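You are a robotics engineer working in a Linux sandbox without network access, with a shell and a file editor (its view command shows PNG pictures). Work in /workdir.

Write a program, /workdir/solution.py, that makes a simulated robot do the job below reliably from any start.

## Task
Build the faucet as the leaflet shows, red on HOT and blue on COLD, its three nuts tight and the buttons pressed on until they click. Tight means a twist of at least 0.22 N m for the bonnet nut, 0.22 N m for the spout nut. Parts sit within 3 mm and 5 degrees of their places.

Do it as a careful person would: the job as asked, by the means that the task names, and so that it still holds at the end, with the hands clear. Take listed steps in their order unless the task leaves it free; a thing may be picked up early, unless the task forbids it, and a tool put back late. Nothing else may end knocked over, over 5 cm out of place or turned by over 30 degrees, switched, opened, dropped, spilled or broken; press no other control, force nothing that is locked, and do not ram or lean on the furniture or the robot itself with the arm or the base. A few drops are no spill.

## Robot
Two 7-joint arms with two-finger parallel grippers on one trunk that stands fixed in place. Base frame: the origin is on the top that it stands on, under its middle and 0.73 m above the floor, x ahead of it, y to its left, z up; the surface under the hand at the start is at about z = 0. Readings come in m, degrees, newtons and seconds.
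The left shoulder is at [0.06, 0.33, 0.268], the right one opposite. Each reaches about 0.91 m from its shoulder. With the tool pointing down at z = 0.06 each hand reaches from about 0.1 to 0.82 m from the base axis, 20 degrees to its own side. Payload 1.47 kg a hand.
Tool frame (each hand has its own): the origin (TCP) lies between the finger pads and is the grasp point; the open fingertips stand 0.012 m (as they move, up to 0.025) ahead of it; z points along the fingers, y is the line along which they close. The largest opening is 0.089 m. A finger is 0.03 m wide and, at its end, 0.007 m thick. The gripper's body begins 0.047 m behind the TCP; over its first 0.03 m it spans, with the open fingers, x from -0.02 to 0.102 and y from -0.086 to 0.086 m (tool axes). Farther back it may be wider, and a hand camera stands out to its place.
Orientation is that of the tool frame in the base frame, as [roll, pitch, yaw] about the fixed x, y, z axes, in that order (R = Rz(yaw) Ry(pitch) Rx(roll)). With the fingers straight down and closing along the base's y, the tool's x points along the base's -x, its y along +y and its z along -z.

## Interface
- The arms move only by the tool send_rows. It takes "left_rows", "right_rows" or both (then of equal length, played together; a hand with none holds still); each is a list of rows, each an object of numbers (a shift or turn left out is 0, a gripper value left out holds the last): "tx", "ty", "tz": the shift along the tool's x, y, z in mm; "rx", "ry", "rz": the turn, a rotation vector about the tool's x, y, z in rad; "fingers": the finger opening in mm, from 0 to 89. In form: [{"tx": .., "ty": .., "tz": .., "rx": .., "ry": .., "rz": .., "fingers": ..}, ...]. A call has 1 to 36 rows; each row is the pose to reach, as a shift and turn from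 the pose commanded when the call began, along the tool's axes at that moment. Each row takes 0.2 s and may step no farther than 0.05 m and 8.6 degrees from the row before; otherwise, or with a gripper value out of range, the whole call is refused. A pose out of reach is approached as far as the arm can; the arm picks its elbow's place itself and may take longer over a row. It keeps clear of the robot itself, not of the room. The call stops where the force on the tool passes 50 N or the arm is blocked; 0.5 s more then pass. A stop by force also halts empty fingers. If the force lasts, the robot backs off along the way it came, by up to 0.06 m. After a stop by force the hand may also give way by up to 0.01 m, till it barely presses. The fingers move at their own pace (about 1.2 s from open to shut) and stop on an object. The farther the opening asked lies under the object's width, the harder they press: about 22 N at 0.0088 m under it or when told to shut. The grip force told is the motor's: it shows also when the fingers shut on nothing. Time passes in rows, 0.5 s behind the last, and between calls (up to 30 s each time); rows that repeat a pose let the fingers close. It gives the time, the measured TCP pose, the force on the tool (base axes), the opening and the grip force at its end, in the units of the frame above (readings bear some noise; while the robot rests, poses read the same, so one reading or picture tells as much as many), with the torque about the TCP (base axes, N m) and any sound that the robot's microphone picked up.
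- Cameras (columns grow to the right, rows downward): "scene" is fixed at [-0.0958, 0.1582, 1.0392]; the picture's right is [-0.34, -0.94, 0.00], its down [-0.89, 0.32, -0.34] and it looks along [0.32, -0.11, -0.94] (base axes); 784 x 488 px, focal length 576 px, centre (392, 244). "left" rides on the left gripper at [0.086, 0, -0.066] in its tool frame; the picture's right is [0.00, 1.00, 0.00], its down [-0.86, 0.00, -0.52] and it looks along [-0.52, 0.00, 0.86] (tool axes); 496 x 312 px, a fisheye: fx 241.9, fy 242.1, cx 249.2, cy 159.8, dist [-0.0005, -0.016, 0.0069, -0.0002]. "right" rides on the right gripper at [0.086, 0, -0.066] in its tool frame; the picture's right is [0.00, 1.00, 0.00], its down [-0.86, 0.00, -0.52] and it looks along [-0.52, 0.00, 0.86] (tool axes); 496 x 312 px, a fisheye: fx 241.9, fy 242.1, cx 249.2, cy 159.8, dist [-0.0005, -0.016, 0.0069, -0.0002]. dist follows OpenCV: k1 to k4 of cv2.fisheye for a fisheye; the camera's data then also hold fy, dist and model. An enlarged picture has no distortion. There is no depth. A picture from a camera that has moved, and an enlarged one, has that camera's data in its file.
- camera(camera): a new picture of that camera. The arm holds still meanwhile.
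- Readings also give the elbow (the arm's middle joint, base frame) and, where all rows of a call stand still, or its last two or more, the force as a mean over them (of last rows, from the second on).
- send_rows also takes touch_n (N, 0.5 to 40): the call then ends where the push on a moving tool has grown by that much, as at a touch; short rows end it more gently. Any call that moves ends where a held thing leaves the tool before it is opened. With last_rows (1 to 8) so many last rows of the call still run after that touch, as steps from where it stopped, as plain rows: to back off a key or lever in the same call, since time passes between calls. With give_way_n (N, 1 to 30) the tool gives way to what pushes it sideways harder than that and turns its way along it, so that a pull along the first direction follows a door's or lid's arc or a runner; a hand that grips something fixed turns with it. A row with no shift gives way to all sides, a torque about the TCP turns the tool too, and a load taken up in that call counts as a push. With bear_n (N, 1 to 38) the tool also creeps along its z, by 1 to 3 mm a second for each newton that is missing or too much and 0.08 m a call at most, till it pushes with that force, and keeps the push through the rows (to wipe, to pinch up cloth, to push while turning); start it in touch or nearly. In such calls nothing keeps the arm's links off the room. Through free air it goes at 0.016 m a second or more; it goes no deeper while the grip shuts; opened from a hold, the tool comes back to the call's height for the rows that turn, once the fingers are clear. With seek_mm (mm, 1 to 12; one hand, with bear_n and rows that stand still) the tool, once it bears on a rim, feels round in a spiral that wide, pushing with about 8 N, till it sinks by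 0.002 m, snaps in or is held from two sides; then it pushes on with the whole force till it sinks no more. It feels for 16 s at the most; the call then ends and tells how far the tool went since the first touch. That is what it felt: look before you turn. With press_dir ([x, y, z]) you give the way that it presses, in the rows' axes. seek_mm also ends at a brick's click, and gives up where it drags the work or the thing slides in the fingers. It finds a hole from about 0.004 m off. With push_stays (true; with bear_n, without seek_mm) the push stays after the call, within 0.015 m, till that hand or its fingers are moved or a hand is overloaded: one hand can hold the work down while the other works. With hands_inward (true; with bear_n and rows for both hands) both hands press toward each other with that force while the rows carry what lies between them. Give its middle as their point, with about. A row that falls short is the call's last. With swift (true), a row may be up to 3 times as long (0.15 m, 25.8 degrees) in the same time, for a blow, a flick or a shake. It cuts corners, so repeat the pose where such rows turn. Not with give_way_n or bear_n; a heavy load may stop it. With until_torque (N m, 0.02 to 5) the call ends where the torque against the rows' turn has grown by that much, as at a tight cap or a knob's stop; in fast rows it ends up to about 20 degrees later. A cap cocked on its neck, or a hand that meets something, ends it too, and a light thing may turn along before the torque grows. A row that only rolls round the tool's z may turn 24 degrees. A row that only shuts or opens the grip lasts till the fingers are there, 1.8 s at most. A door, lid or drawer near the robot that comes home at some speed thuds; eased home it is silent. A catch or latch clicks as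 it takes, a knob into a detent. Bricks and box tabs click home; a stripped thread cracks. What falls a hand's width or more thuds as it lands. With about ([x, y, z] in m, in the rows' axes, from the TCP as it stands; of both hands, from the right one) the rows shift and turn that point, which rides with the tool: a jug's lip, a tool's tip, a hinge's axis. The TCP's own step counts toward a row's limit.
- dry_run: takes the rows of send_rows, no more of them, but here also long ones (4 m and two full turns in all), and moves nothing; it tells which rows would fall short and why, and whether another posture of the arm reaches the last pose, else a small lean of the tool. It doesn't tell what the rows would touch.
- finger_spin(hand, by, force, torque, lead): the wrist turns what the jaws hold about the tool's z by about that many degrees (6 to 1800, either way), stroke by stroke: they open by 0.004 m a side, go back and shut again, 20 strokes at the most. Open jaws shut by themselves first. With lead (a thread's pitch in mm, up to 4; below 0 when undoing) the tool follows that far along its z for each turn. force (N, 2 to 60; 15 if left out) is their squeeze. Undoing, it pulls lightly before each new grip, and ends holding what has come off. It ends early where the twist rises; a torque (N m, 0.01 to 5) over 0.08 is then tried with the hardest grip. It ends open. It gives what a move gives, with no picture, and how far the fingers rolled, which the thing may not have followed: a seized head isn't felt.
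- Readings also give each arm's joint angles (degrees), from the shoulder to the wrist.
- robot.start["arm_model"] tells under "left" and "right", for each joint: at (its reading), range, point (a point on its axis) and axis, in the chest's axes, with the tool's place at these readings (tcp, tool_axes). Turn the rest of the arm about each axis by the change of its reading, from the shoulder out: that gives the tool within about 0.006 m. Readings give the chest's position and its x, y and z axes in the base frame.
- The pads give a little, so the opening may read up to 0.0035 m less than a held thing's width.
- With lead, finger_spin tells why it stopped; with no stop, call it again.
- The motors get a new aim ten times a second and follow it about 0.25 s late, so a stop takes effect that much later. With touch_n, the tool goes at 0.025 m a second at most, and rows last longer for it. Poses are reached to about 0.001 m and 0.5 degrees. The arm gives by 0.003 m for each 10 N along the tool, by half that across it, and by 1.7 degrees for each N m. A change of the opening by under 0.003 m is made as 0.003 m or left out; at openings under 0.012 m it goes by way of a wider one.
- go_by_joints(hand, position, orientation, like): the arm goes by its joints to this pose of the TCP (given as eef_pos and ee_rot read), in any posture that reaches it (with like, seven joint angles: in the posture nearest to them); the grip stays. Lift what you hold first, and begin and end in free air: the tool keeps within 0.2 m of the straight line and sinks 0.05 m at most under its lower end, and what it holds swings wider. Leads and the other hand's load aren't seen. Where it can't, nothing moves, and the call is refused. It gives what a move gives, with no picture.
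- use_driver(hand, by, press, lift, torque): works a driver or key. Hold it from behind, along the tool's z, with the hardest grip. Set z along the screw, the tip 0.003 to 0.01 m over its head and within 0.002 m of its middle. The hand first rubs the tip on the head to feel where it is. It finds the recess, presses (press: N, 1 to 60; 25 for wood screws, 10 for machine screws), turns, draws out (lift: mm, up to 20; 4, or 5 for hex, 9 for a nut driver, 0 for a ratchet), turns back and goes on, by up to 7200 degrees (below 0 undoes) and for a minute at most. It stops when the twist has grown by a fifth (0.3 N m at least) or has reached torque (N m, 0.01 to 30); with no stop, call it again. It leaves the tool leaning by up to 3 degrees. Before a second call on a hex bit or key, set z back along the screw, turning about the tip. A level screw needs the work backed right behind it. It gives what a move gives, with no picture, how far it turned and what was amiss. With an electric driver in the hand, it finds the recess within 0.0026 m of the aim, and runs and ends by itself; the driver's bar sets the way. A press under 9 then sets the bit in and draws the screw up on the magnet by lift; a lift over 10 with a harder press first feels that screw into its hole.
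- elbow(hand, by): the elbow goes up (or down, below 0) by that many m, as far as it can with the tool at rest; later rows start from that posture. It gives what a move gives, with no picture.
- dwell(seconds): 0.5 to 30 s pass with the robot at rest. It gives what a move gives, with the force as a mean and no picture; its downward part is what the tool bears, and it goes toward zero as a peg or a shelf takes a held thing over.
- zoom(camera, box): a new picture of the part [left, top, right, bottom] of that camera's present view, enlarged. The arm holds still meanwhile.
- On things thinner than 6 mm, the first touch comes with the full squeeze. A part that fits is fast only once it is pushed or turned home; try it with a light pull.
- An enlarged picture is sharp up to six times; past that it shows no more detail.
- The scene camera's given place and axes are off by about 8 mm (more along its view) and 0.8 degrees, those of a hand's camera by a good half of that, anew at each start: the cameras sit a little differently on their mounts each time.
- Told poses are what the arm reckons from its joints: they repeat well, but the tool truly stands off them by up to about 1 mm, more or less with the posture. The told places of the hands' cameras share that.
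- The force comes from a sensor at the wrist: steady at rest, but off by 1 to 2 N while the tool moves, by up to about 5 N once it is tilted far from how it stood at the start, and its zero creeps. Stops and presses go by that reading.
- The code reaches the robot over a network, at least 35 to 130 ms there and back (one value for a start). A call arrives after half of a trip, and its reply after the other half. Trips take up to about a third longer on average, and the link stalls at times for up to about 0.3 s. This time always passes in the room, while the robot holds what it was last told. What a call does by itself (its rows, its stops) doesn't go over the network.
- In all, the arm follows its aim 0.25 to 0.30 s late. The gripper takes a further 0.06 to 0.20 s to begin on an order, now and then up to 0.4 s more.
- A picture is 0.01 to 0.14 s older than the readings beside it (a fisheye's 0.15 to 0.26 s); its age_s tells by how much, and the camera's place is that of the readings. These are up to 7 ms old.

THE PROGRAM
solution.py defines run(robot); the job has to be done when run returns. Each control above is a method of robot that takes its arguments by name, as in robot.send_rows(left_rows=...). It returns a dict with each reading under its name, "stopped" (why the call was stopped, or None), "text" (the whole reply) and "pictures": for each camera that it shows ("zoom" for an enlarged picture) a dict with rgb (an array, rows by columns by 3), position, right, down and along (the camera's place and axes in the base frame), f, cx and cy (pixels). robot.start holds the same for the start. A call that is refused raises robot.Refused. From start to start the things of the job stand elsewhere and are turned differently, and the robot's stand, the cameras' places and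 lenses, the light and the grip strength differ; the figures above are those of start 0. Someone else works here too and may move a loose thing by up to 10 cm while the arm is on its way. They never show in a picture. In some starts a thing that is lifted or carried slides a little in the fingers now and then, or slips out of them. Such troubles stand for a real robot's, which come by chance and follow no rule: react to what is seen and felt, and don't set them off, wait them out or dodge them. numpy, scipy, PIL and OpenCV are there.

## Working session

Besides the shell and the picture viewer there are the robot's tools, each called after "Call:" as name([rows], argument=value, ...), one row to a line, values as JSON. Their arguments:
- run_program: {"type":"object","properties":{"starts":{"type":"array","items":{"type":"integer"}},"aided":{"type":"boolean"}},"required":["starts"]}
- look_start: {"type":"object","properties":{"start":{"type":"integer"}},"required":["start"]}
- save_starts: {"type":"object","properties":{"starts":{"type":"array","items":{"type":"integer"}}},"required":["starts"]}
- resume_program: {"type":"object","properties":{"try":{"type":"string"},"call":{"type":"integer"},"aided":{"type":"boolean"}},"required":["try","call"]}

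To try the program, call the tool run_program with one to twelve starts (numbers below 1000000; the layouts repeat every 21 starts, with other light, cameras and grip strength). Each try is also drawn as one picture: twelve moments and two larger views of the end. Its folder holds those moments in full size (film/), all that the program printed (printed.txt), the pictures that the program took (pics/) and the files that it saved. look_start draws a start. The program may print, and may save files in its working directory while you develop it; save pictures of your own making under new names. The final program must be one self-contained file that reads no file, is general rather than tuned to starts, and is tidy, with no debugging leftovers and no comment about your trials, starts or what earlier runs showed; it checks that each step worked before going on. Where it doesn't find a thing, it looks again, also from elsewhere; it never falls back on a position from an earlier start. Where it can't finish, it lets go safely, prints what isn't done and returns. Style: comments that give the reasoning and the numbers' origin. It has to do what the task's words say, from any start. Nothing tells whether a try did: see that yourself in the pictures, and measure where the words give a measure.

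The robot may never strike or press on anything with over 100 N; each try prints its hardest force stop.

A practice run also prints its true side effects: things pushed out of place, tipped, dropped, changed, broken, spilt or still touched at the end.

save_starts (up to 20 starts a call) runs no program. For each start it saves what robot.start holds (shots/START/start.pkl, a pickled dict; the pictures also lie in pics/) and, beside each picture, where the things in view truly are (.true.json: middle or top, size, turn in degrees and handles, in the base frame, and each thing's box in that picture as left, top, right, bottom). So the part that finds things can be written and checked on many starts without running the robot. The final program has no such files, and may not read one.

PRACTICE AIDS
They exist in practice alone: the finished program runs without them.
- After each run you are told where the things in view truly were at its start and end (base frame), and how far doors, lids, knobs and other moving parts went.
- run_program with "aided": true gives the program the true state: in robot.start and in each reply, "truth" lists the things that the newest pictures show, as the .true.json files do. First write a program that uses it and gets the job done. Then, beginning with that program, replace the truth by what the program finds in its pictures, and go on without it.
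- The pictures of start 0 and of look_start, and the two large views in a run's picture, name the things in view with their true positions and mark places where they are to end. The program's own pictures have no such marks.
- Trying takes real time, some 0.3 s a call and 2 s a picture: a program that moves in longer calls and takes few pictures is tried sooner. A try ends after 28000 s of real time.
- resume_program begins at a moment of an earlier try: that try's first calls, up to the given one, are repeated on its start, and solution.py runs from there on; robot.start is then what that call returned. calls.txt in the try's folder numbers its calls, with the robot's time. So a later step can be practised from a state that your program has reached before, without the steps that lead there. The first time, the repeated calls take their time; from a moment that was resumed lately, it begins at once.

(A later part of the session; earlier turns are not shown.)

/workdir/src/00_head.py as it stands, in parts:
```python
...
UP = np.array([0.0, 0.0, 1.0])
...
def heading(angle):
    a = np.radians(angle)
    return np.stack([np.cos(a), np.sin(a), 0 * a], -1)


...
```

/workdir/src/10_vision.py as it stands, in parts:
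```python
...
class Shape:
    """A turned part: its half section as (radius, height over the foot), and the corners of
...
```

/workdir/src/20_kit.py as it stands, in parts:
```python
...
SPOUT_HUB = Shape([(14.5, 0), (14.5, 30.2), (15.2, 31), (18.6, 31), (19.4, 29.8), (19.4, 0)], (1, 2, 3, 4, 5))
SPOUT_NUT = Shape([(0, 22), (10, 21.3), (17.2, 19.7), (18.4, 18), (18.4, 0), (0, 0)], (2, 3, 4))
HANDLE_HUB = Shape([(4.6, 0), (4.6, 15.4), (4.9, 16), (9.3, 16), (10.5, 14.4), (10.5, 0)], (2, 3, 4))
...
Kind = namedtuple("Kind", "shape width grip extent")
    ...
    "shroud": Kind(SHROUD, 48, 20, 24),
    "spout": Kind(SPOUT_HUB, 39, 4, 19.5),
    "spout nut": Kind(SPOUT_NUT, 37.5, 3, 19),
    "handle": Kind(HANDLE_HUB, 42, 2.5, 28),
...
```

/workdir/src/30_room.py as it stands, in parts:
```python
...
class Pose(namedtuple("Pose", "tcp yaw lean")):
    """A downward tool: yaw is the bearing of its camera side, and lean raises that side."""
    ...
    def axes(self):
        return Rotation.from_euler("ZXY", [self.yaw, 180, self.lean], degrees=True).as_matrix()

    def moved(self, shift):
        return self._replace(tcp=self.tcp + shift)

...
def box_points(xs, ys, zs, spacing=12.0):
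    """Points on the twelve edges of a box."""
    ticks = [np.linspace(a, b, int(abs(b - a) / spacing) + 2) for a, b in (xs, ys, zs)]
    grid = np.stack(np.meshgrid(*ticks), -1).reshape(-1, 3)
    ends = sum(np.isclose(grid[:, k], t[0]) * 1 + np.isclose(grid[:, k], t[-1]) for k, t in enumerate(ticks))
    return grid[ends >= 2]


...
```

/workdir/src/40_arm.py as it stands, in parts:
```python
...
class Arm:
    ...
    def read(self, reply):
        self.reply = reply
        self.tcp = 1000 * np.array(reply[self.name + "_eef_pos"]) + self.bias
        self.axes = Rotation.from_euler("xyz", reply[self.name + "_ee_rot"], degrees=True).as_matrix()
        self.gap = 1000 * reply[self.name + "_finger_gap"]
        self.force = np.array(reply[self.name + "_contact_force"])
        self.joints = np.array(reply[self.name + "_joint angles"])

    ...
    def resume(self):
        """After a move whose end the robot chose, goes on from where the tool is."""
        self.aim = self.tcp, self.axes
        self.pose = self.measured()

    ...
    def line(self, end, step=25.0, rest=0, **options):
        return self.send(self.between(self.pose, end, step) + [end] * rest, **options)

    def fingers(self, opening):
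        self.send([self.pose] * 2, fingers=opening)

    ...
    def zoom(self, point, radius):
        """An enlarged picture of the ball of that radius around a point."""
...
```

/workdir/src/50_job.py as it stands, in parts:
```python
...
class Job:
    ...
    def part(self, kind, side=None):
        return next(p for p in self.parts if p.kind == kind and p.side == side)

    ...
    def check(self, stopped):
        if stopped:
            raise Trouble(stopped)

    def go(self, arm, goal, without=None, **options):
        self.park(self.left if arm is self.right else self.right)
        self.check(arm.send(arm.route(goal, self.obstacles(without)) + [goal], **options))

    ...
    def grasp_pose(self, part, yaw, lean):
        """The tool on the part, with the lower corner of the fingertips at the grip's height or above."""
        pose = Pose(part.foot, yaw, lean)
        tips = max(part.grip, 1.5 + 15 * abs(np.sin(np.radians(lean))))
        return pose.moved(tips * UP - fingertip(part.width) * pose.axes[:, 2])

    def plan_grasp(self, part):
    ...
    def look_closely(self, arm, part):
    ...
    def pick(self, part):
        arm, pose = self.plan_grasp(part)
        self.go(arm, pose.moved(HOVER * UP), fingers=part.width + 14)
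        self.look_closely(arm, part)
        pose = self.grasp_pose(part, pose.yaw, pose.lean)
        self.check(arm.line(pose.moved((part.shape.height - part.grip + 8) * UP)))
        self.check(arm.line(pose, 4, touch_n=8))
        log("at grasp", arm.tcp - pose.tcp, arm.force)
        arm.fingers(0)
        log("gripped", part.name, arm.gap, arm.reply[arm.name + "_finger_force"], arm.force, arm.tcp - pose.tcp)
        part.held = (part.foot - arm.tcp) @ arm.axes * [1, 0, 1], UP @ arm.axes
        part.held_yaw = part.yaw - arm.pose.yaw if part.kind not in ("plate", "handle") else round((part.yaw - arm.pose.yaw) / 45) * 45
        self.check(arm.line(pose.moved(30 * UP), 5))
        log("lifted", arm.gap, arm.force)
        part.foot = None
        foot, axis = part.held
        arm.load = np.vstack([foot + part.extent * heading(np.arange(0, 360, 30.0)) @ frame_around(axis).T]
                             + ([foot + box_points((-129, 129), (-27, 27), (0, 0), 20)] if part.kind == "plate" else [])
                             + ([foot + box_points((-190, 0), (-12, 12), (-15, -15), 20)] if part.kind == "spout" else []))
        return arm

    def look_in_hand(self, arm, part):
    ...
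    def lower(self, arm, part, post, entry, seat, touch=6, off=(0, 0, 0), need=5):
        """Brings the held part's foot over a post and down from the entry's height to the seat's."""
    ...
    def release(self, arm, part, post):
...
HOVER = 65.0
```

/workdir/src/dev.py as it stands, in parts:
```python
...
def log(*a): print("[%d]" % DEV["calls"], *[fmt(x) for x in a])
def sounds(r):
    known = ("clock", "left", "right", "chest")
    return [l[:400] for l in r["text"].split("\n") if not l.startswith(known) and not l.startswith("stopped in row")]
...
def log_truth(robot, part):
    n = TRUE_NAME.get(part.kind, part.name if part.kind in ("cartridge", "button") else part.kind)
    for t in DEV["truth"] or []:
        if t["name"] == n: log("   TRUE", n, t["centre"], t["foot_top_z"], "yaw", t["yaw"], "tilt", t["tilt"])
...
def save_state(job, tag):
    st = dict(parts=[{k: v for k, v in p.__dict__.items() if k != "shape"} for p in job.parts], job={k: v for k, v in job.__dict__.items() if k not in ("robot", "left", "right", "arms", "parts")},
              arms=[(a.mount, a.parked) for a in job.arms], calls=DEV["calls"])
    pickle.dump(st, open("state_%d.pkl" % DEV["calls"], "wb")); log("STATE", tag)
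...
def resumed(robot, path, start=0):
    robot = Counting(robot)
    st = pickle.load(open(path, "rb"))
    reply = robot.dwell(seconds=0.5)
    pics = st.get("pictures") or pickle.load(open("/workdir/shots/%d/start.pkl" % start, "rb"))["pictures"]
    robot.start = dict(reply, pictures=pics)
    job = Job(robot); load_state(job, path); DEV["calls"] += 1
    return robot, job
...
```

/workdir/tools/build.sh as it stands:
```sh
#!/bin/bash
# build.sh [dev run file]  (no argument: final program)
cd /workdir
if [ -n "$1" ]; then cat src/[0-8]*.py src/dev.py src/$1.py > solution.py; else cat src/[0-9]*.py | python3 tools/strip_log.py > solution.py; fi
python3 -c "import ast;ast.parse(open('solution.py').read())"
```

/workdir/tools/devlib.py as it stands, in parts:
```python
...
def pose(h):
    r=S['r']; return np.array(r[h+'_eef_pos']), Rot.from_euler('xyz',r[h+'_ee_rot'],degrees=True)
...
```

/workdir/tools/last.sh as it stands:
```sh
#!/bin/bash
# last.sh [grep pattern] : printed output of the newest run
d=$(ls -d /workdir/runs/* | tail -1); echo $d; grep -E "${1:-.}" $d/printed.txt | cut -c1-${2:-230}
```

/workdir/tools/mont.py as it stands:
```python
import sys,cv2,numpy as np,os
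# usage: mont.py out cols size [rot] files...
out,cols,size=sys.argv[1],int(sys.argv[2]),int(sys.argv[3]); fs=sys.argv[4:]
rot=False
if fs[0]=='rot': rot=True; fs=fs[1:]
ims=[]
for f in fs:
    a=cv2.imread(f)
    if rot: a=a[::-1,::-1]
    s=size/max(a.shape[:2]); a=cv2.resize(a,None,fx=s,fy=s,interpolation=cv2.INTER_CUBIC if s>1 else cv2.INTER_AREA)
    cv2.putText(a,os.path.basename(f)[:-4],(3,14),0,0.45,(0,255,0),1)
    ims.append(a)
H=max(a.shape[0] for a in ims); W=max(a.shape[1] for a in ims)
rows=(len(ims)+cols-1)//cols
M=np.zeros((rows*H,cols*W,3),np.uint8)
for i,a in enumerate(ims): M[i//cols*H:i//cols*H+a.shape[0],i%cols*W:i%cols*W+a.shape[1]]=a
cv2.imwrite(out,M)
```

View /workdir/v/a.png

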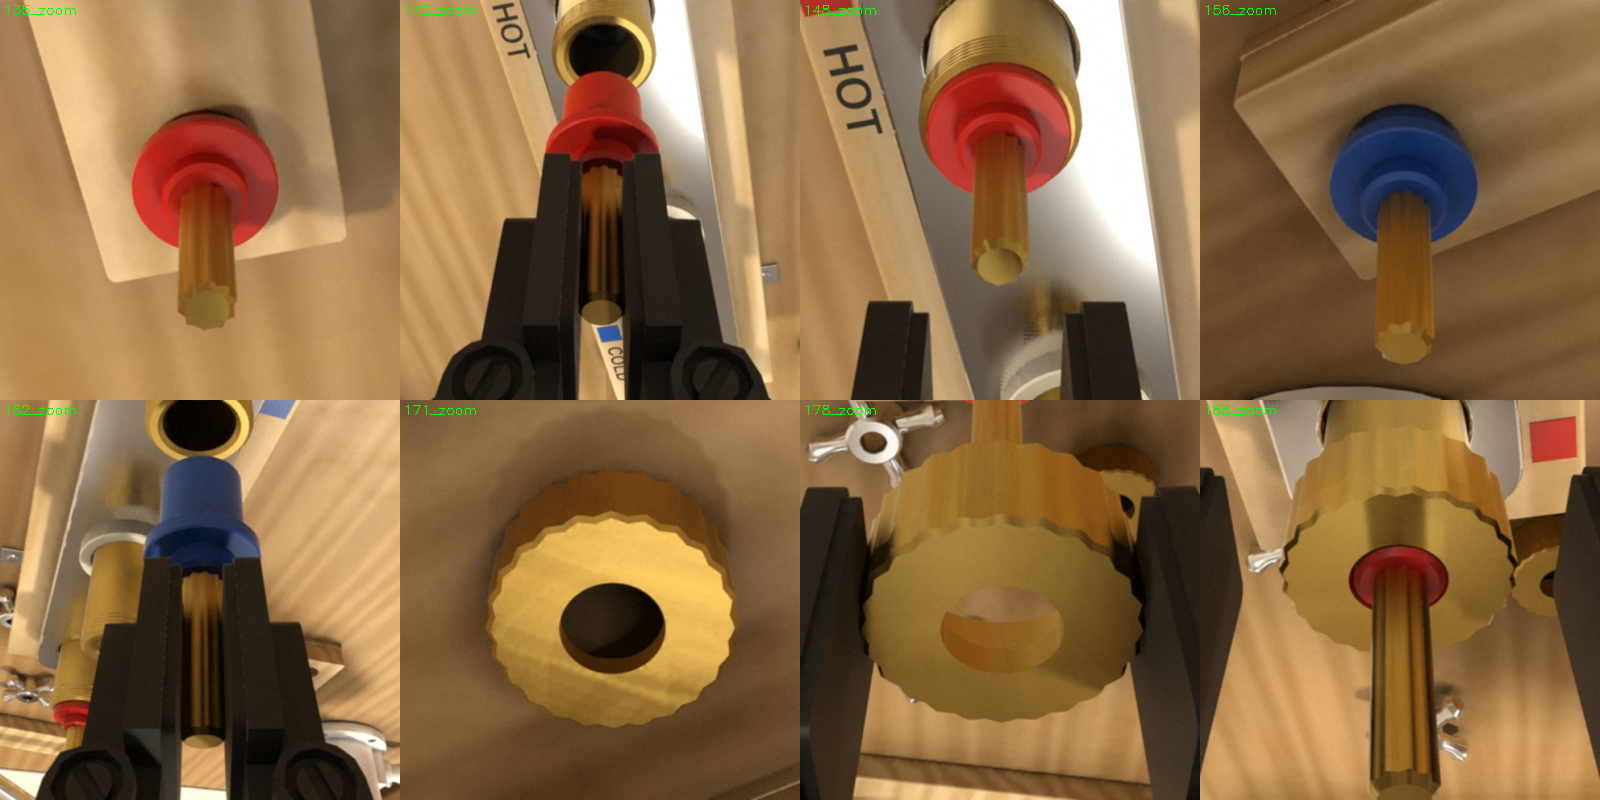

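```bash
cd /workdir; python3 - <<'EOF'
import pickle,numpy as np,glob
st=pickle.load(open('/workdir/runs/017_start0/state_135.pkl','rb')); st['calls']=152
for p in st['parts']:
    if p['name']=='hot bonnet nut': p['foot']=np.array([360,52,101.]); p['fitted']=True
st['arms']=[(st['arms'][0][0],False),st['arms'][1]]
pickle.dump(st,open('/workdir/runs/017_start0/state_152.pkl','wb'))
s=open('/workdir/src/20_kit.py').read()
s=s.replace('"spout nut": Kind(SPOUT_NUT, 37.5, 3, 19)','"spout nut": Kind(SPOUT_NUT, 37.5, 8, 19)')
s=s.replace('Shape([(0, 22), (10, 21.3), (17.2, 19.7), (18.4, 18), (18.4, 0), (0, 0)], (2, 3, 4))','Shape([(0, 22), (10, 21.5), (16.9, 20.3), (18.3, 18.4), (18.3, 0), (0, 0)], (2, 3, 4))')
open('/workdir/src/20_kit.py','w').write(s)
EOF
cat >> src/dev.py <<'EOF'
def spin(job, arm, p, post, torque=0.3, by=1440):
    for k in range(4):
        r = job.robot.finger_spin(hand=arm.name, by=by, force=15, torque=torque, lead=1.5)
        arm.read(r); arm.resume()
        log("spin", r["clock"], arm.pose, arm.gap, arm.joints[-1], arm.force, r[arm.name + "_ft_torque"], sounds(r))
        if r["stopped"]: break
    job.release(arm, p, post)
EOF
cat > src/dev_x.py <<'EOF'


def run(robot):
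    robot, job = resumed(robot, "/workdir/runs/017_start0/state_152.pkl")
    job.left.line(job.left.pose.moved(60 * UP))
    p = job.part("bonnet nut", "cold"); arm = job.pick(p)
    job.lower(arm, p, "cold", 151, 95, need=38); spin(job, arm, p, "cold", by=1800)
    save_state(job, "nuts")
    p = job.part("spout"); arm = job.pick(p); job.look_in_hand(arm, p); log(arm.reply[arm.name + "_ft_torque"])
    job.lower(arm, p, "centre", 133, 80, need=15); job.release(arm, p, "centre")
    save_state(job, "spout")
    for side in ("hot", "cold"):
        p = job.part("shroud", side); arm = job.pick(p); job.lower(arm, p, side, 151, 72, need=65); job.release(arm, p, side)
    save_state(job, "shrouds")
    p = job.part("spout nut"); arm = job.pick(p)
    job.lower(arm, p, "centre", 133, 110, need=5); spin(job, arm, p, "centre")
    save_state(job, "spout nut")
EOF
tools/build.sh dev_x
```

```text
(no output)
```

Call:
resume_program(try="017_start0", call=152, aided=true)

```text
start 0: the program crashed; ended at 562 s after 27 calls; force stops 0; side effects: none; picture: runs/018_start0/film.png
truly, at the start (base frame, m): cover plate middle [0.233, -0.082, 0.007], turned -91.0 degrees; valve seal middle [0.166, -0.141, 0.007], turned -103.0 degrees; hot cartridge middle [0.175, 0.144, 0.037], turned -93.0 degrees; valve shroud middle [0.323, -0.246, 0.025], turned -92.0 degrees; cross handle middle [0.406, 0.142, 0.008], turned -70.0 degrees; valve seal middle [0.246, -0.347, 0.007], turned -120.0 degrees; cold cartridge middle [0.18, 0.244, 0.037], turned -93.0 degrees; valve shroud middle [0.332, -0.381, 0.025], turned -93.0 degrees; cross handle middle [0.383, 0.272, 0.008], turned -47.0 degrees; spray diverter middle [0.177, 0.194, 0.022], turned -93.0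 degrees; bearing ring middle [0.52, -0.258, 0.004], turned -72.0 degrees; swivel spout middle [0.395, 0.381, 0.056], turned -101.0 degrees; bonnet nut middle [0.251, 0.164, 0.009], turned -97.0 degrees; hot button middle [0.389, -0.373, 0.006], turned -124.0 degrees; bonnet nut middle [0.315, 0.174, 0.009], turned -68.0 degrees; cold button middle [0.398, -0.217, 0.006], turned -121.0 degrees
truly, at the end (base frame, m): cover plate middle [0.36, -0.05, 0.07], turned -90.0 degrees; hot cartridge middle [0.36, 0.052, 0.119], turned -89.0 degrees; valve shroud middle [0.323, -0.246, 0.025], turned -92.0 degrees; cross handle middle [0.406, 0.142, 0.008], turned -70.0 degrees; cold cartridge middle [0.36, -0.153, 0.119], turned -134.0 degrees; valve shroud middle [0.332, -0.381, 0.025], turned -93.0 degrees; cross handle middle [0.383, 0.272, 0.008], turned -47.0 degrees; spray diverter middle [0.36, -0.05, 0.116], turned -80.0 degrees; bearing ring middle [0.36, -0.05, 0.081], turned 122.0 degrees; swivel spout middle [0.395, 0.384, 0.056], turned -103.0 degrees; bonnet nut middle [0.36, 0.052, 0.109], turned -173.0 degrees; hot button middle [0.389, -0.373, 0.006], turned -124.0 degrees; bonnet nut middle [0.36, -0.152, 0.109], turned -151.0 degrees; cold button middle [0.398, -0.217, 0.006], turned -121.0 degrees; spout nut middle [0.45, -0.261, 0.011], turned -105.0 degrees; spout rest middle [0.394, 0.381, 0.027], turned -101.0 degrees
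[161] lifted 38.40 [ 0.2  0.4 -0.9]
[163] in hand cold bonnet nut score 0.58 shift [-0.26  0.39  0.97] tilt 0.37 bias [-0.85 -0.22 -0.65]
[165] lowered cold bonnet nut foot [  0.56   0.48 108.23] force [ 0.3 -0.3  0.6] stop stopped in row 35 (left hand): the force on the tool changed by as much as  []
[166] spin 498.00 ([ 359.65 -151.82  129.55] 110.00 0.10) 57.10 -170.00 [ 0.2  0.1 -0.2] [-0.03, 0.03, 0.01] ['fingers rolled: 1060.0', 'strokes: 7']
[167] spin 545.10 ([ 359.65 -152.42  128.05] -47.10 -0.80) 57.10 17.20 [ 0.3  0.  -0.3] [-0.01, 0.03, 0.0] ['fingers rolled: 387.0', 'strokes: 5', 'stopped: the twist at the wrist rose to the torque asked for']
[168] released 46.40 []
[170] after cold bonnet nut 0.66 [  0.67   0.07 101.47]
[170]    TRUE bonnet nut [0.36, 0.052, 0.109] [0.101, 0.118] yaw -173.00 tilt 0
[170]    TRUE bonnet nut [0.36, -0.152, 0.109] [0.101, 0.118] yaw -151.00 tilt 0
[170] STATE nuts
[171] plan spout left ([476.48 365.16  41.97] -11.00 0) cost 8.83 room 59.56 True
[173] look spout ([475.64 365.5   15.05] [0. 0. 1.] 0.72) off [-0.83  0.34  1.05] bias [-0.47 -0.21 -0.9 ]
[175] at grasp [-0.51 -0.01 -0.01] [ 0.2  0.2 -0.1]
[176] gripped spout 38.80 21.50 [0.  0.3 0.1] [-0.81  0.09 -0.41]
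[177] lifted 38.80 [-0.2  0.1 -1.7]
[178] in hand spout score 0.32 shift [-0.35 -0.02 -0.22] tilt 0.00 bias [-0.38 -0.13 -0.65]
[178] [-0.06, -0.01, 0.06]
Traceback (most recent call last):
  File "solution.py", line 864, in run
    job.lower(arm, p, "centre", 133, 80, need=15); job.release(arm, p, "centre")
    ~~~~~~~~~^^^^^^^^^^^^^^^^^^^^^^^^^^^^^^^^^^^^
  File "solution.py", line 775, in lower
    self.go(arm, self.holding_at(part, at_height(place, max(entry, POST_TOP["centre"] * (part.kind == "plate")) + 21), yaw))
    ~~~~~~~^^^^^^^^^^^^^^^^^^^^^^^^^^^^^^^^^^^^^^^^^^^^^^^^^^^^^^^^^^^^^^^^^^^^^^^^^^^^^^^^^^^^^^^^^^^^^^^^^^^^^^^^^^^^^^^^^
  File "solution.py", line 629, in go
    self.check(arm.send(arm.route(goal, self.obstacles(without)) + [goal], **options))
    ~~~~~~~~~~^^^^^^^^^^^^^^^^^^^^^^^^^^^^^^^^^^^^^^^^^^^^^^^^^^^^^^^^^^^^^^^^^^^^^^^^
  File "solution.py", line 625, in check
    raise Trouble(stopped)
<run_path>.Trouble: stopped in row 5 (left hand): the held thing left the tool; the commanded pose is now the measured one
```

```bash
cd /workdir; tools/last.sh 'plan|hand|lowered|sought|spin|after|lifted|TRUE swi|\] \[' 330 | grep -v TRUE.bonn | grep -v look | head -30
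```

```text
/workdir/runs/018_start0
[155] plan cold bonnet nut left ([315.   174.    27.02] 330.00 0) cost 6.02 room 23.29 True
[159] at grasp [ 0.27 -0.42  0.3 ] [0.2 0.1 0. ]
[160] gripped cold bonnet nut 38.40 21.50 [0.4 0.3 0. ] [-0.03 -0.32 -0.1 ]
[161] lifted 38.40 [ 0.2  0.4 -0.9]
[163] in hand cold bonnet nut score 0.58 shift [-0.26  0.39  0.97] tilt 0.37 bias [-0.85 -0.22 -0.65]
[165] lowered cold bonnet nut foot [  0.56   0.48 108.23] force [ 0.3 -0.3  0.6] stop stopped in row 35 (left hand): the force on the tool changed by as much as  []
[166] spin 498.00 ([ 359.65 -151.82  129.55] 110.00 0.10) 57.10 -170.00 [ 0.2  0.1 -0.2] [-0.03, 0.03, 0.01] ['fingers rolled: 1060.0', 'strokes: 7']
[167] spin 545.10 ([ 359.65 -152.42  128.05] -47.10 -0.80) 57.10 17.20 [ 0.3  0.  -0.3] [-0.01, 0.03, 0.0] ['fingers rolled: 387.0', 'strokes: 5', 'stopped: the twist at the wrist rose to the torque asked for']
[170] after cold bonnet nut 0.66 [  0.67   0.07 101.47]
[171] plan spout left ([476.48 365.16  41.97] -11.00 0) cost 8.83 room 59.56 True
[175] at grasp [-0.51 -0.01 -0.01] [ 0.2  0.2 -0.1]
[176] gripped spout 38.80 21.50 [0.  0.3 0.1] [-0.81  0.09 -0.41]
[177] lifted 38.80 [-0.2  0.1 -1.7]
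[178] in hand spout score 0.32 shift [-0.35 -0.02 -0.22] tilt 0.00 bias [-0.38 -0.13 -0.65]
[178] [-0.06, -0.01, 0.06]
<run_path>.Trouble: stopped in row 5 (left hand): the held thing left the tool; the commanded pose is now the measured one
```

```bash
cd /workdir; ls runs/018_start0/film; python3 tools/mont.py v/a.png 2 700 $(ls runs/018_start0/pics/*zoom.png | tail -2) runs/018_start0/film/1[01]*.png; tail -4 runs/018_start0/calls.txt
```

```text
00_232s.png
01_245s.png
02_263s.png
03_263s.png
04_280s.png
05_341s.png
06_394s.png
07_414s.png
08_498s.png
09_498s.png
10_545s.png
11_562s.png
176 558.7 s send_rows
177 560.5 s send_rows
178 560.6 s zoom
179 562.4 s send_rows
```

View /workdir/v/a.png

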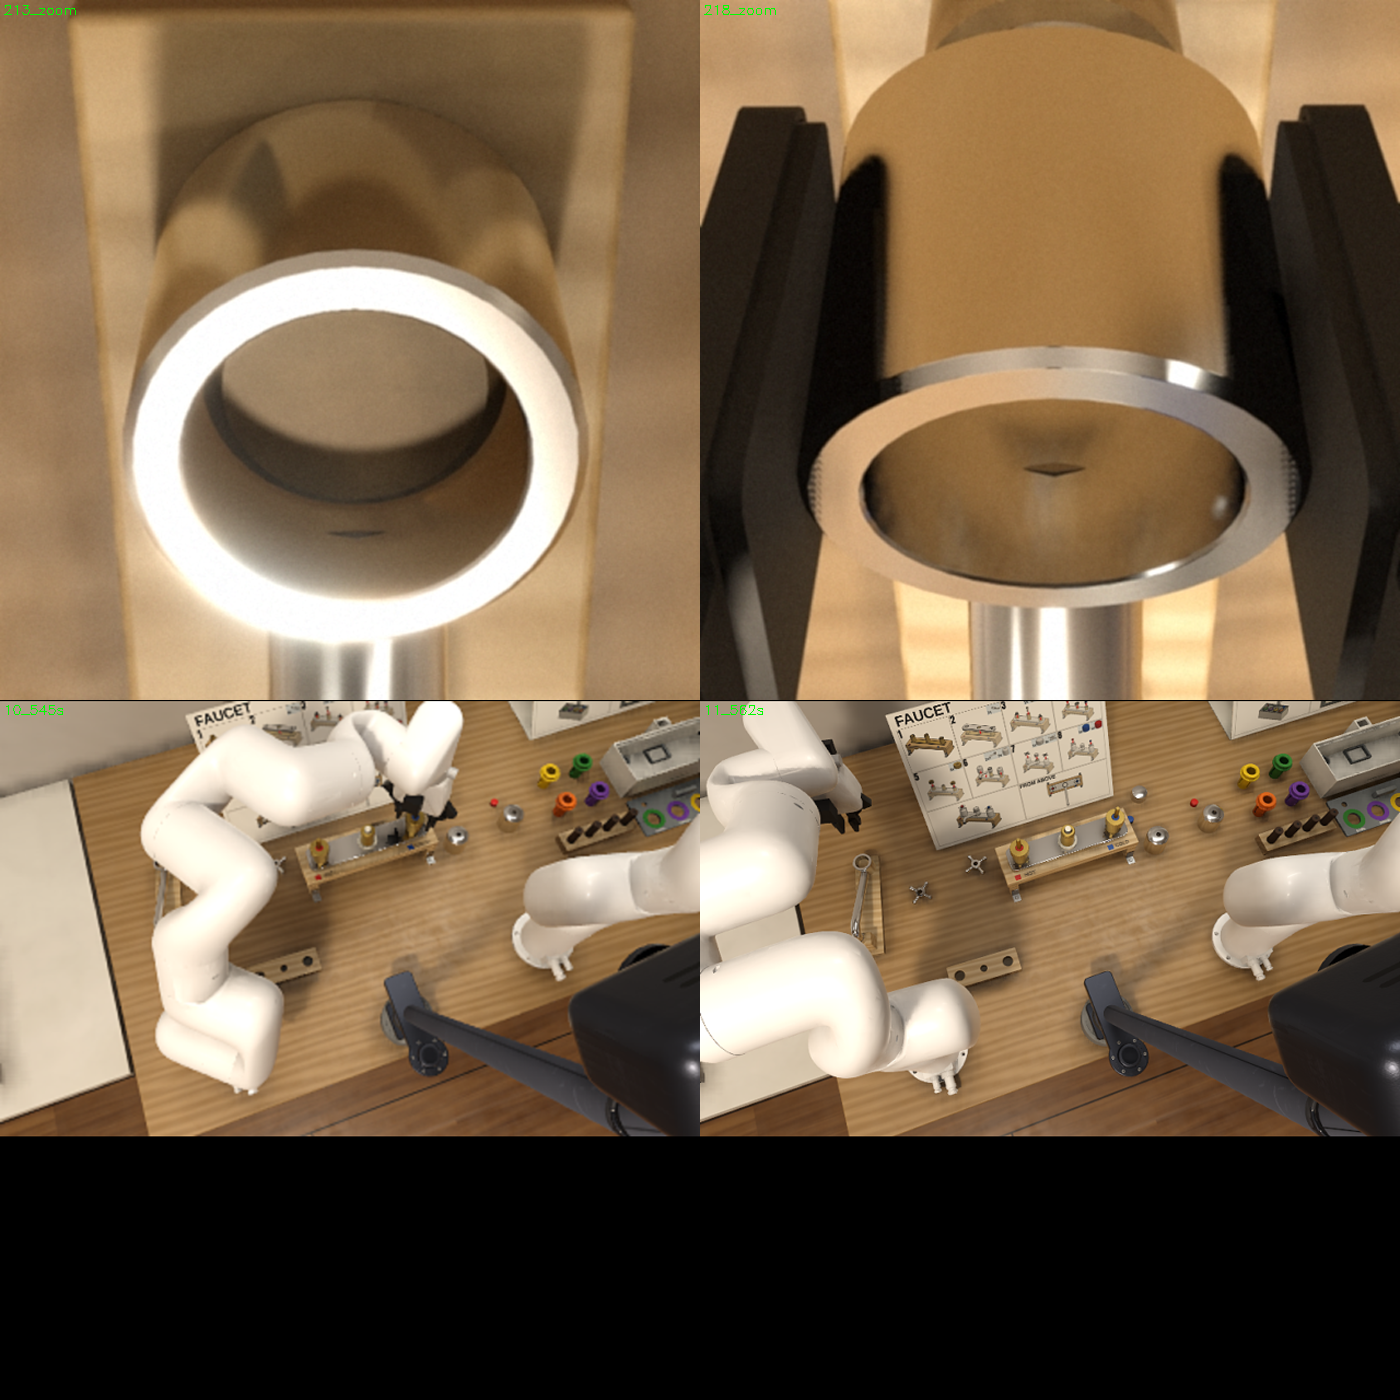

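```bash
cd /workdir; cat > src/dev_x.py <<'EOF'


def run(robot):
    robot, job = resumed(robot, "/workdir/runs/018_start0/state_170.pkl")
    p = job.part("spout"); mid = p.foot + 83 * heading(p.yaw) + 35 * UP
    arm = job.left
    job.go(arm, Pose(mid + [0, 40, 110], -100, -20)); arm.zoom(mid, 125)
    job.go(arm, Pose(mid + [-60, -50, 110], -130, -15)); arm.zoom(mid + 80 * heading(p.yaw), 60)
    arm, pose = job.plan_grasp(p)
    job.go(arm, pose.moved(HOVER * UP), fingers=53); job.look_closely(arm, p)
    pose = job.grasp_pose(p, pose.yaw, 0)
    arm.line(pose, 10, rest=2); log("before", arm.force, arm.reply["left_ft_torque"])
    arm.fingers(0); p.held = (p.foot - arm.tcp) @ arm.axes * [1, 0, 1], UP @ arm.axes
    for z in (0, 3, 10, 20, 30, 45, 60, 90, 150):
        s = arm.line(pose.moved(z * UP), 10, rest=3); log(z, s, arm.gap, arm.force, arm.reply["left_ft_torque"], arm.pose.lean)
        log_truth(robot, p)
        if z in (10, 30, 60, 150): job.look_in_hand(arm, p)
    log_truth(robot, p)
EOF
tools/build.sh dev_x
```

```text
(no output)
```

Call:
resume_program(try="018_start0", call=170, aided=true)

```text
start 0: the program ran to its end; ended at 580 s after 23 calls; force stops 0; side effects: faucet spout is still touched; picture: runs/019_start0/film.png
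truly, at the start (base frame, m): cover plate middle [0.233, -0.082, 0.007], turned -91.0 degrees; valve seal middle [0.166, -0.141, 0.007], turned -103.0 degrees; hot cartridge middle [0.175, 0.144, 0.037], turned -93.0 degrees; valve shroud middle [0.323, -0.246, 0.025], turned -92.0 degrees; cross handle middle [0.406, 0.142, 0.008], turned -70.0 degrees; valve seal middle [0.246, -0.347, 0.007], turned -120.0 degrees; cold cartridge middle [0.18, 0.244, 0.037], turned -93.0 degrees; valve shroud middle [0.332, -0.381, 0.025], turned -93.0 degrees; cross handle middle [0.383, 0.272, 0.008], turned -47.0 degrees; spray diverter middle [0.177, 0.194, 0.022], turned -93.0 degrees; bearing ring middle [0.52, -0.258, 0.004], turned -72.0 degrees; swivel spout middle [0.395, 0.381, 0.056], turned -101.0 degrees; bonnet nut middle [0.251, 0.164, 0.009], turned -97.0 degrees; hot button middle [0.389, -0.373, 0.006], turned -124.0 degrees; bonnet nut middle [0.315, 0.174, 0.009], turned -68.0 degrees; cold button middle [0.398, -0.217, 0.006], turned -121.0 degrees
truly, at the end (base frame, m): cover plate middle [0.36, -0.05, 0.07], turned -90.0 degrees; hot cartridge middle [0.36, 0.052, 0.119], turned -89.0 degrees; valve shroud middle [0.323, -0.246, 0.025], turned -92.0 degrees; cross handle middle [0.406, 0.142, 0.008], turned -70.0 degrees; cold cartridge middle [0.36, -0.153, 0.119], turned -134.0 degrees; valve shroud middle [0.332, -0.381, 0.025], turned -93.0 degrees; cross handle middle [0.383, 0.272, 0.008], turned -47.0 degrees; spray diverter middle [0.36, -0.05, 0.116], turned -80.0 degrees; bearing ring middle [0.36, -0.05, 0.081], turned 122.0 degrees; swivel spout middle [0.415, 0.377, 0.108], turned -101.0 degrees; bonnet nut middle [0.36, 0.052, 0.109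], turned -173.0 degrees; hot button middle [0.389, -0.373, 0.006], turned -124.0 degrees; bonnet nut middle [0.36, -0.152, 0.109], turned -152.0 degrees; cold button middle [0.398, -0.217, 0.006], turned -121.0 degrees; spout nut middle [0.45, -0.261, 0.011], turned -105.0 degrees; spout rest middle [0.393, 0.381, 0.027], turned -101.0 degrees
[176] plan spout left ([476.48 365.16  41.97] -11.00 0) cost 8.83 room 59.56 True
[178] look spout ([475.56 365.51  15.24] [0. 0. 1.] 0.77) off [-0.92  0.35  1.24] bias [-0.3  -0.13 -0.7 ]
[179] before [ 0.6  0.4 -0.3] [-0.07, 0.07, 0.01]
[181] 0 None 38.80 [0.7 0.4 0. ] [-0.08, 0.06, 0.01] 0
[181]    TRUE swivel spout [0.394, 0.381, 0.056] [0.014, 0.097] yaw -101.00 tilt 0
[182] 3 None 38.80 [ 0.2  0.  -1.5] [-0.07, 0.0, 0.08] 0
[182]    TRUE swivel spout [0.394, 0.382, 0.057] [0.014, 0.099] yaw -101.00 tilt 1
[183] 10 None 38.80 [-0.1  0.4 -1.5] [-0.09, 0.0, 0.03] 0
[183]    TRUE swivel spout [0.393, 0.382, 0.061] [0.014, 0.107] yaw -101.00 tilt 3
[184] in hand spout score 0.58 shift [0.09 0.23 0.34] tilt 0.53 bias [-0.73  0.05 -0.4 ]
[185] 20 None 38.80 [ 0.1  0.7 -1.1] [-0.04, 0.06, -0.07] 0
[185]    TRUE swivel spout [0.392, 0.381, 0.066] [0.014, 0.118] yaw -101.00 tilt 6
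[186] 30 None 38.80 [ 0.3  0.4 -1.6] [-0.07, 0.03, 0.01] 0
[186]    TRUE swivel spout [0.391, 0.381, 0.071] [0.014, 0.129] yaw -101.00 tilt 9
[187] in hand spout score 0.33 shift [-0.68  0.01  0.12] tilt 0.16 bias [-0.35  0.27 -0.5 ]
[188] 45 None 38.80 [ 0.6 -0.2 -1.7] [-0.03, -0.02, 0.03] 0
[188]    TRUE swivel spout [0.389, 0.382, 0.08] [0.015, 0.144] yaw -101.00 tilt 14
[189] 60 None 38.80 [ 0.5  0.1 -1.2] [-0.06, 0.02, 0.03] 0
[189]    TRUE swivel spout [0.388, 0.382, 0.087] [0.016, 0.159] yaw -101.00 tilt 18
[190] in hand spout score 0.10 shift [ 0.38 -0.43 -1.17] tilt 0.18 bias [-0.45 -0.13 -0.8 ]
[191] 90 None 38.80 [ 0.3 -0.2 -1.4] [-0.07, 0.02, 0.07] 0
[191]    TRUE swivel spout [0.389, 0.383, 0.103] [0.018, 0.187] yaw -101.00 tilt 28
[192] 150 None 38.80 [ 0.4  0.6 -1. ] [-0.09, 0.01, 0.01] 0
[192]    TRUE swivel spout [0.415, 0.377, 0.108] [-0.002, 0.219] yaw -101.00 tilt 67
[193] in hand spout score 0.17 shift [-2.12  0.77 -1.45] tilt 0.37 bias [-0.29  0.08 -0.7 ]
[193]    TRUE swivel spout [0.415, 0.377, 0.108] [-0.002, 0.219] yaw -101.00 tilt 67
```

```bash
cd /workdir; python3 tools/mont.py v/a.png 3 496 $(ls runs/019_start0/pics/*zoom.png | tail -7 | sed -n '1p;2p;7p')
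```

```text
(no output)
```

View /workdir/v/a.png

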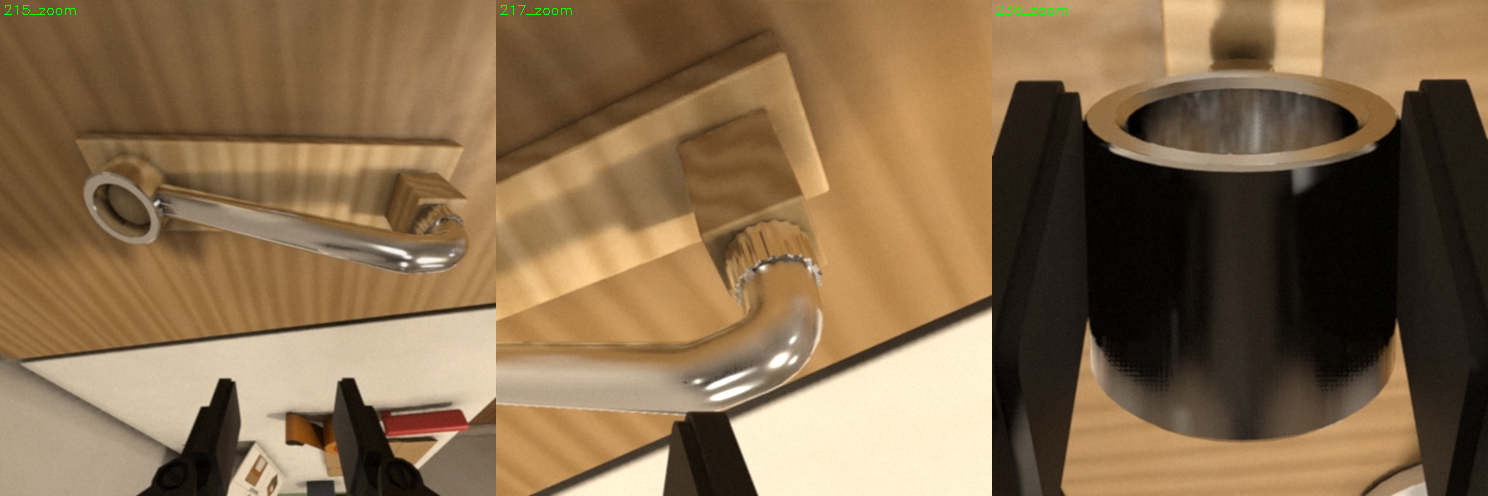

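```bash
cd /workdir
cat > src/dev_x.py <<'EOF'


def run(robot):
    robot, job = resumed(robot, "/workdir/runs/018_start0/state_170.pkl")
    p = job.part("spout"); arm = job.left
    p.foot = np.array([475.6, 365.5, 14.5]); out = heading(p.yaw)
    def ft():
        r = robot.dwell(seconds=1.5); arm.read(r)
        return np.r_[arm.force @ arm.axes, np.array(r["left_ft_torque"]) @ arm.axes]
    for d, lean in ((80, 12), (60, 0)):
        pose = Pose(p.foot + d * out + (16 + 0.385 * d) * UP, p.yaw + 180, lean)
        pose = pose.moved(-12 * pose.axes[:, 2])
        job.go(arm, pose.moved(HOVER * UP), fingers=35)
        arm.zoom(p.foot + 40 * out + 30 * UP, 70)
        log(arm.line(pose, 6, rest=2, touch_n=8)); zero = ft()
        arm.fingers(0); log(arm.gap, ft() - zero)
        arm.zoom(p.foot + 20 * UP, 30)
        for z in (5, 30, 70):
            s = arm.line(pose.moved(z * UP), 10); log(z, s, arm.gap, ft() - zero)
            arm.zoom(p.foot + (20 + z) * UP, 30)
            log_truth(robot, p)
        arm.line(pose.moved(3 * UP), 10); arm.line(pose, 1); arm.fingers(35)
        arm.line(pose.moved(HOVER * UP)); arm.zoom(p.foot + 20 * UP, 30); log_truth(robot, p)
EOF
tools/build.sh dev_x
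```

```text
(no output)
```

Call:
resume_program(try="018_start0", call=170, aided=true)

```text
start 0: the program ran to its end; ended at 607 s after 43 calls; force stops 0; side effects: none; picture: runs/020_start0/film.png
truly, at the start (base frame, m): cover plate middle [0.233, -0.082, 0.007], turned -91.0 degrees; valve seal middle [0.166, -0.141, 0.007], turned -103.0 degrees; hot cartridge middle [0.175, 0.144, 0.037], turned -93.0 degrees; valve shroud middle [0.323, -0.246, 0.025], turned -92.0 degrees; cross handle middle [0.406, 0.142, 0.008], turned -70.0 degrees; valve seal middle [0.246, -0.347, 0.007], turned -120.0 degrees; cold cartridge middle [0.18, 0.244, 0.037], turned -93.0 degrees; valve shroud middle [0.332, -0.381, 0.025], turned -93.0 degrees; cross handle middle [0.383, 0.272, 0.008], turned -47.0 degrees; spray diverter middle [0.177, 0.194, 0.022], turned -93.0 degrees; bearing ring middle [0.52, -0.258, 0.004], turned -72.0 degrees; swivel spout middle [0.395, 0.381, 0.056], turned -101.0 degrees; bonnet nut middle [0.251, 0.164, 0.009], turned -97.0 degrees; hot button middle [0.389, -0.373, 0.006], turned -124.0 degrees; bonnet nut middle [0.315, 0.174, 0.009], turned -68.0 degrees; cold button middle [0.398, -0.217, 0.006], turned -121.0 degrees
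truly, at the end (base frame, m): cover plate middle [0.36, -0.05, 0.07], turned -90.0 degrees; hot cartridge middle [0.36, 0.052, 0.119], turned -89.0 degrees; valve shroud middle [0.323, -0.246, 0.025], turned -92.0 degrees; cross handle middle [0.406, 0.142, 0.008], turned -70.0 degrees; cold cartridge middle [0.36, -0.153, 0.119], turned -134.0 degrees; valve shroud middle [0.332, -0.381, 0.025], turned -93.0 degrees; cross handle middle [0.383, 0.272, 0.008], turned -47.0 degrees; spray diverter middle [0.36, -0.05, 0.116], turned -80.0 degrees; bearing ring middle [0.36, -0.05, 0.081], turned 122.0 degrees; swivel spout middle [0.396, 0.381, 0.056], turned -101.0 degrees; bonnet nut middle [0.36, 0.052, 0.109], turned -173.0 degrees; hot button middle [0.389, -0.373, 0.006], turned -124.0 degrees; bonnet nut middle [0.36, -0.152, 0.109], turned -152.0 degrees; cold button middle [0.398, -0.217, 0.006], turned -121.0 degrees; spout nut middle [0.45, -0.261, 0.011], turned -105.0 degrees; spout rest middle [0.395, 0.381, 0.027], turned -101.0 degrees
[174] None
[177] 17.70 [ 0.5   0.22 -0.2   0.03  0.05 -0.02]
[180] 5 None 17.70 [-0.42 -0.24  2.67 -0.04  0.02  0.  ]
[181]    TRUE swivel spout [0.395, 0.381, 0.059] [0.017, 0.101] yaw -101.00 tilt 0
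[183] 30 None 17.70 [-0.44 -0.24  2.77 -0.04  0.03  0.  ]
[184]    TRUE swivel spout [0.395, 0.381, 0.085] [0.043, 0.127] yaw -101.00 tilt 0
[186] 70 None 17.70 [-0.55 -0.01  2.54 -0.01  0.04 -0.01]
[187]    TRUE swivel spout [0.395, 0.381, 0.125] [0.083, 0.167] yaw -101.00 tilt 0
[192]    TRUE swivel spout [0.395, 0.381, 0.056] [0.014, 0.097] yaw -101.00 tilt 0
[195] None
[198] 17.70 [ 0.04  0.2   0.2  -0.03  0.01 -0.03]
[201] 5 None 17.70 [ 0.35  0.23  2.1   0.02  0.02 -0.01]
[202]    TRUE swivel spout [0.395, 0.381, 0.06] [0.018, 0.102] yaw -101.00 tilt 0
[204] 30 None 17.70 [ 0.04  0.19  2.6   0.02  0.08 -0.  ]
[205]    TRUE swivel spout [0.396, 0.381, 0.086] [0.044, 0.129] yaw -101.00 tilt 0
[207] 70 None 17.70 [-0.06 -0.3   2.5  -0.04  0.09 -0.01]
[208]    TRUE swivel spout [0.396, 0.381, 0.126] [0.084, 0.168] yaw -101.00 tilt 0
[213]    TRUE swivel spout [0.396, 0.381, 0.056] [0.014, 0.097] yaw -101.00 tilt 0
```

```bash
cd /workdir; python3 tools/mont.py v/a.png 4 400 $(ls runs/020_start0/pics/*zoom.png | tail -12 | sed -n '1p;2p;5p;6p;7p;8p;11p;12p')
```

```text
(no output)
```

View /workdir/v/a.png

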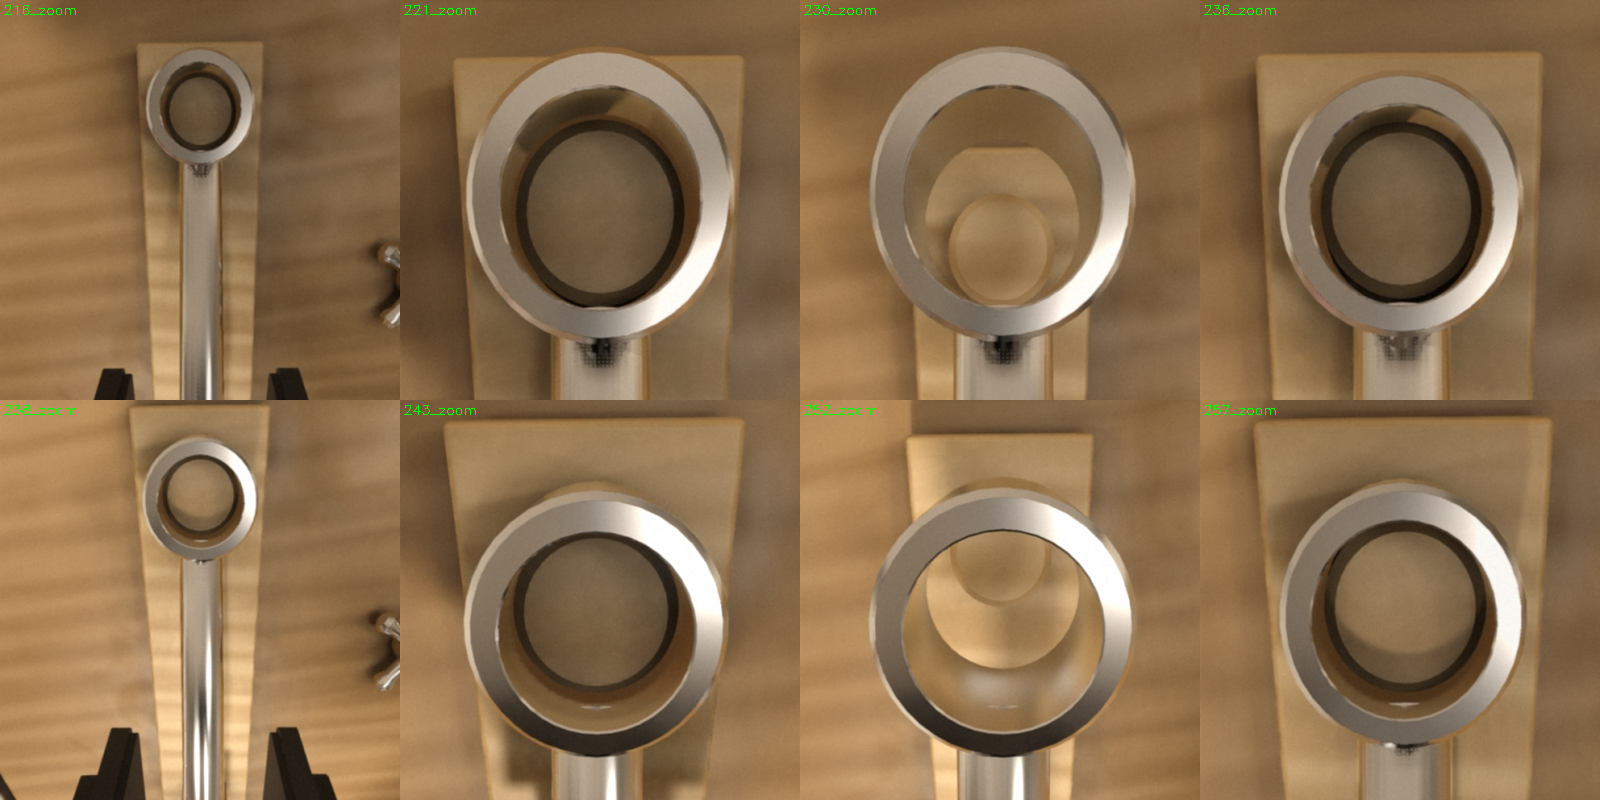

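```bash
cd /workdir
python3 - <<'EOF'
s=open('/workdir/src/20_kit.py').read()
s=s.replace('"spout": Kind(SPOUT_HUB, 39, 4, 19.5)','"spout": Kind(SPOUT_HUB, 18, 29, 19.5)')
open('/workdir/src/20_kit.py','w').write(s)
s=open('/workdir/src/50_job.py').read()
s=s.replace('''        pose = Pose(part.foot, yaw, lean)
        tips''','''        pose = Pose(part.foot + 70 * heading(part.yaw) * (part.kind == "spout"), yaw, lean)
        tips''')
s=s.replace('''self.check(arm.line(pose.moved((part.shape.height - part.grip + 8) * UP)))''','''self.check(arm.line(pose.moved((part.shape.height - part.grip + 8 + 30 * (part.kind == "spout")) * UP)))''')
s=s.replace('''box_points((-190, 0), (-12, 12), (-15, -15), 20)''','''box_points((-190, 0), (-12, 12), (-10, -10), 20)''')
open('/workdir/src/50_job.py','w').write(s)
EOF
cat > src/dev_x.py <<'EOF'


def run(robot):
    robot, job = resumed(robot, "/workdir/runs/018_start0/state_170.pkl")
    p = job.part("spout"); arm = job.pick(p); job.look_in_hand(arm, p)
    job.lower(arm, p, "centre", 133, 83, need=15, touch=3); job.look_in_hand(arm, p); log_truth(robot, p); job.release(arm, p, "centre")
    save_state(job, "spout")
    for side in ("hot", "cold"):
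        p = job.part("shroud", side); arm = job.pick(p); job.lower(arm, p, side, 151, 72, need=65); job.release(arm, p, side)
    save_state(job, "shrouds")
    p = job.part("spout nut"); arm = job.pick(p)
    job.lower(arm, p, "centre", 133, 110, need=5); spin(job, arm, p, "centre"); log_truth(robot, job.part("spout"))
    save_state(job, "spout nut")
    for side in ("hot", "cold"):
        p = job.part("handle", side); arm = job.pick(p); job.lower(arm, p, side, 151, 120, need=5); job.release(arm, p, side)
    save_state(job, "handles")
EOF
tools/build.sh dev_x
```

```text
(no output)
```

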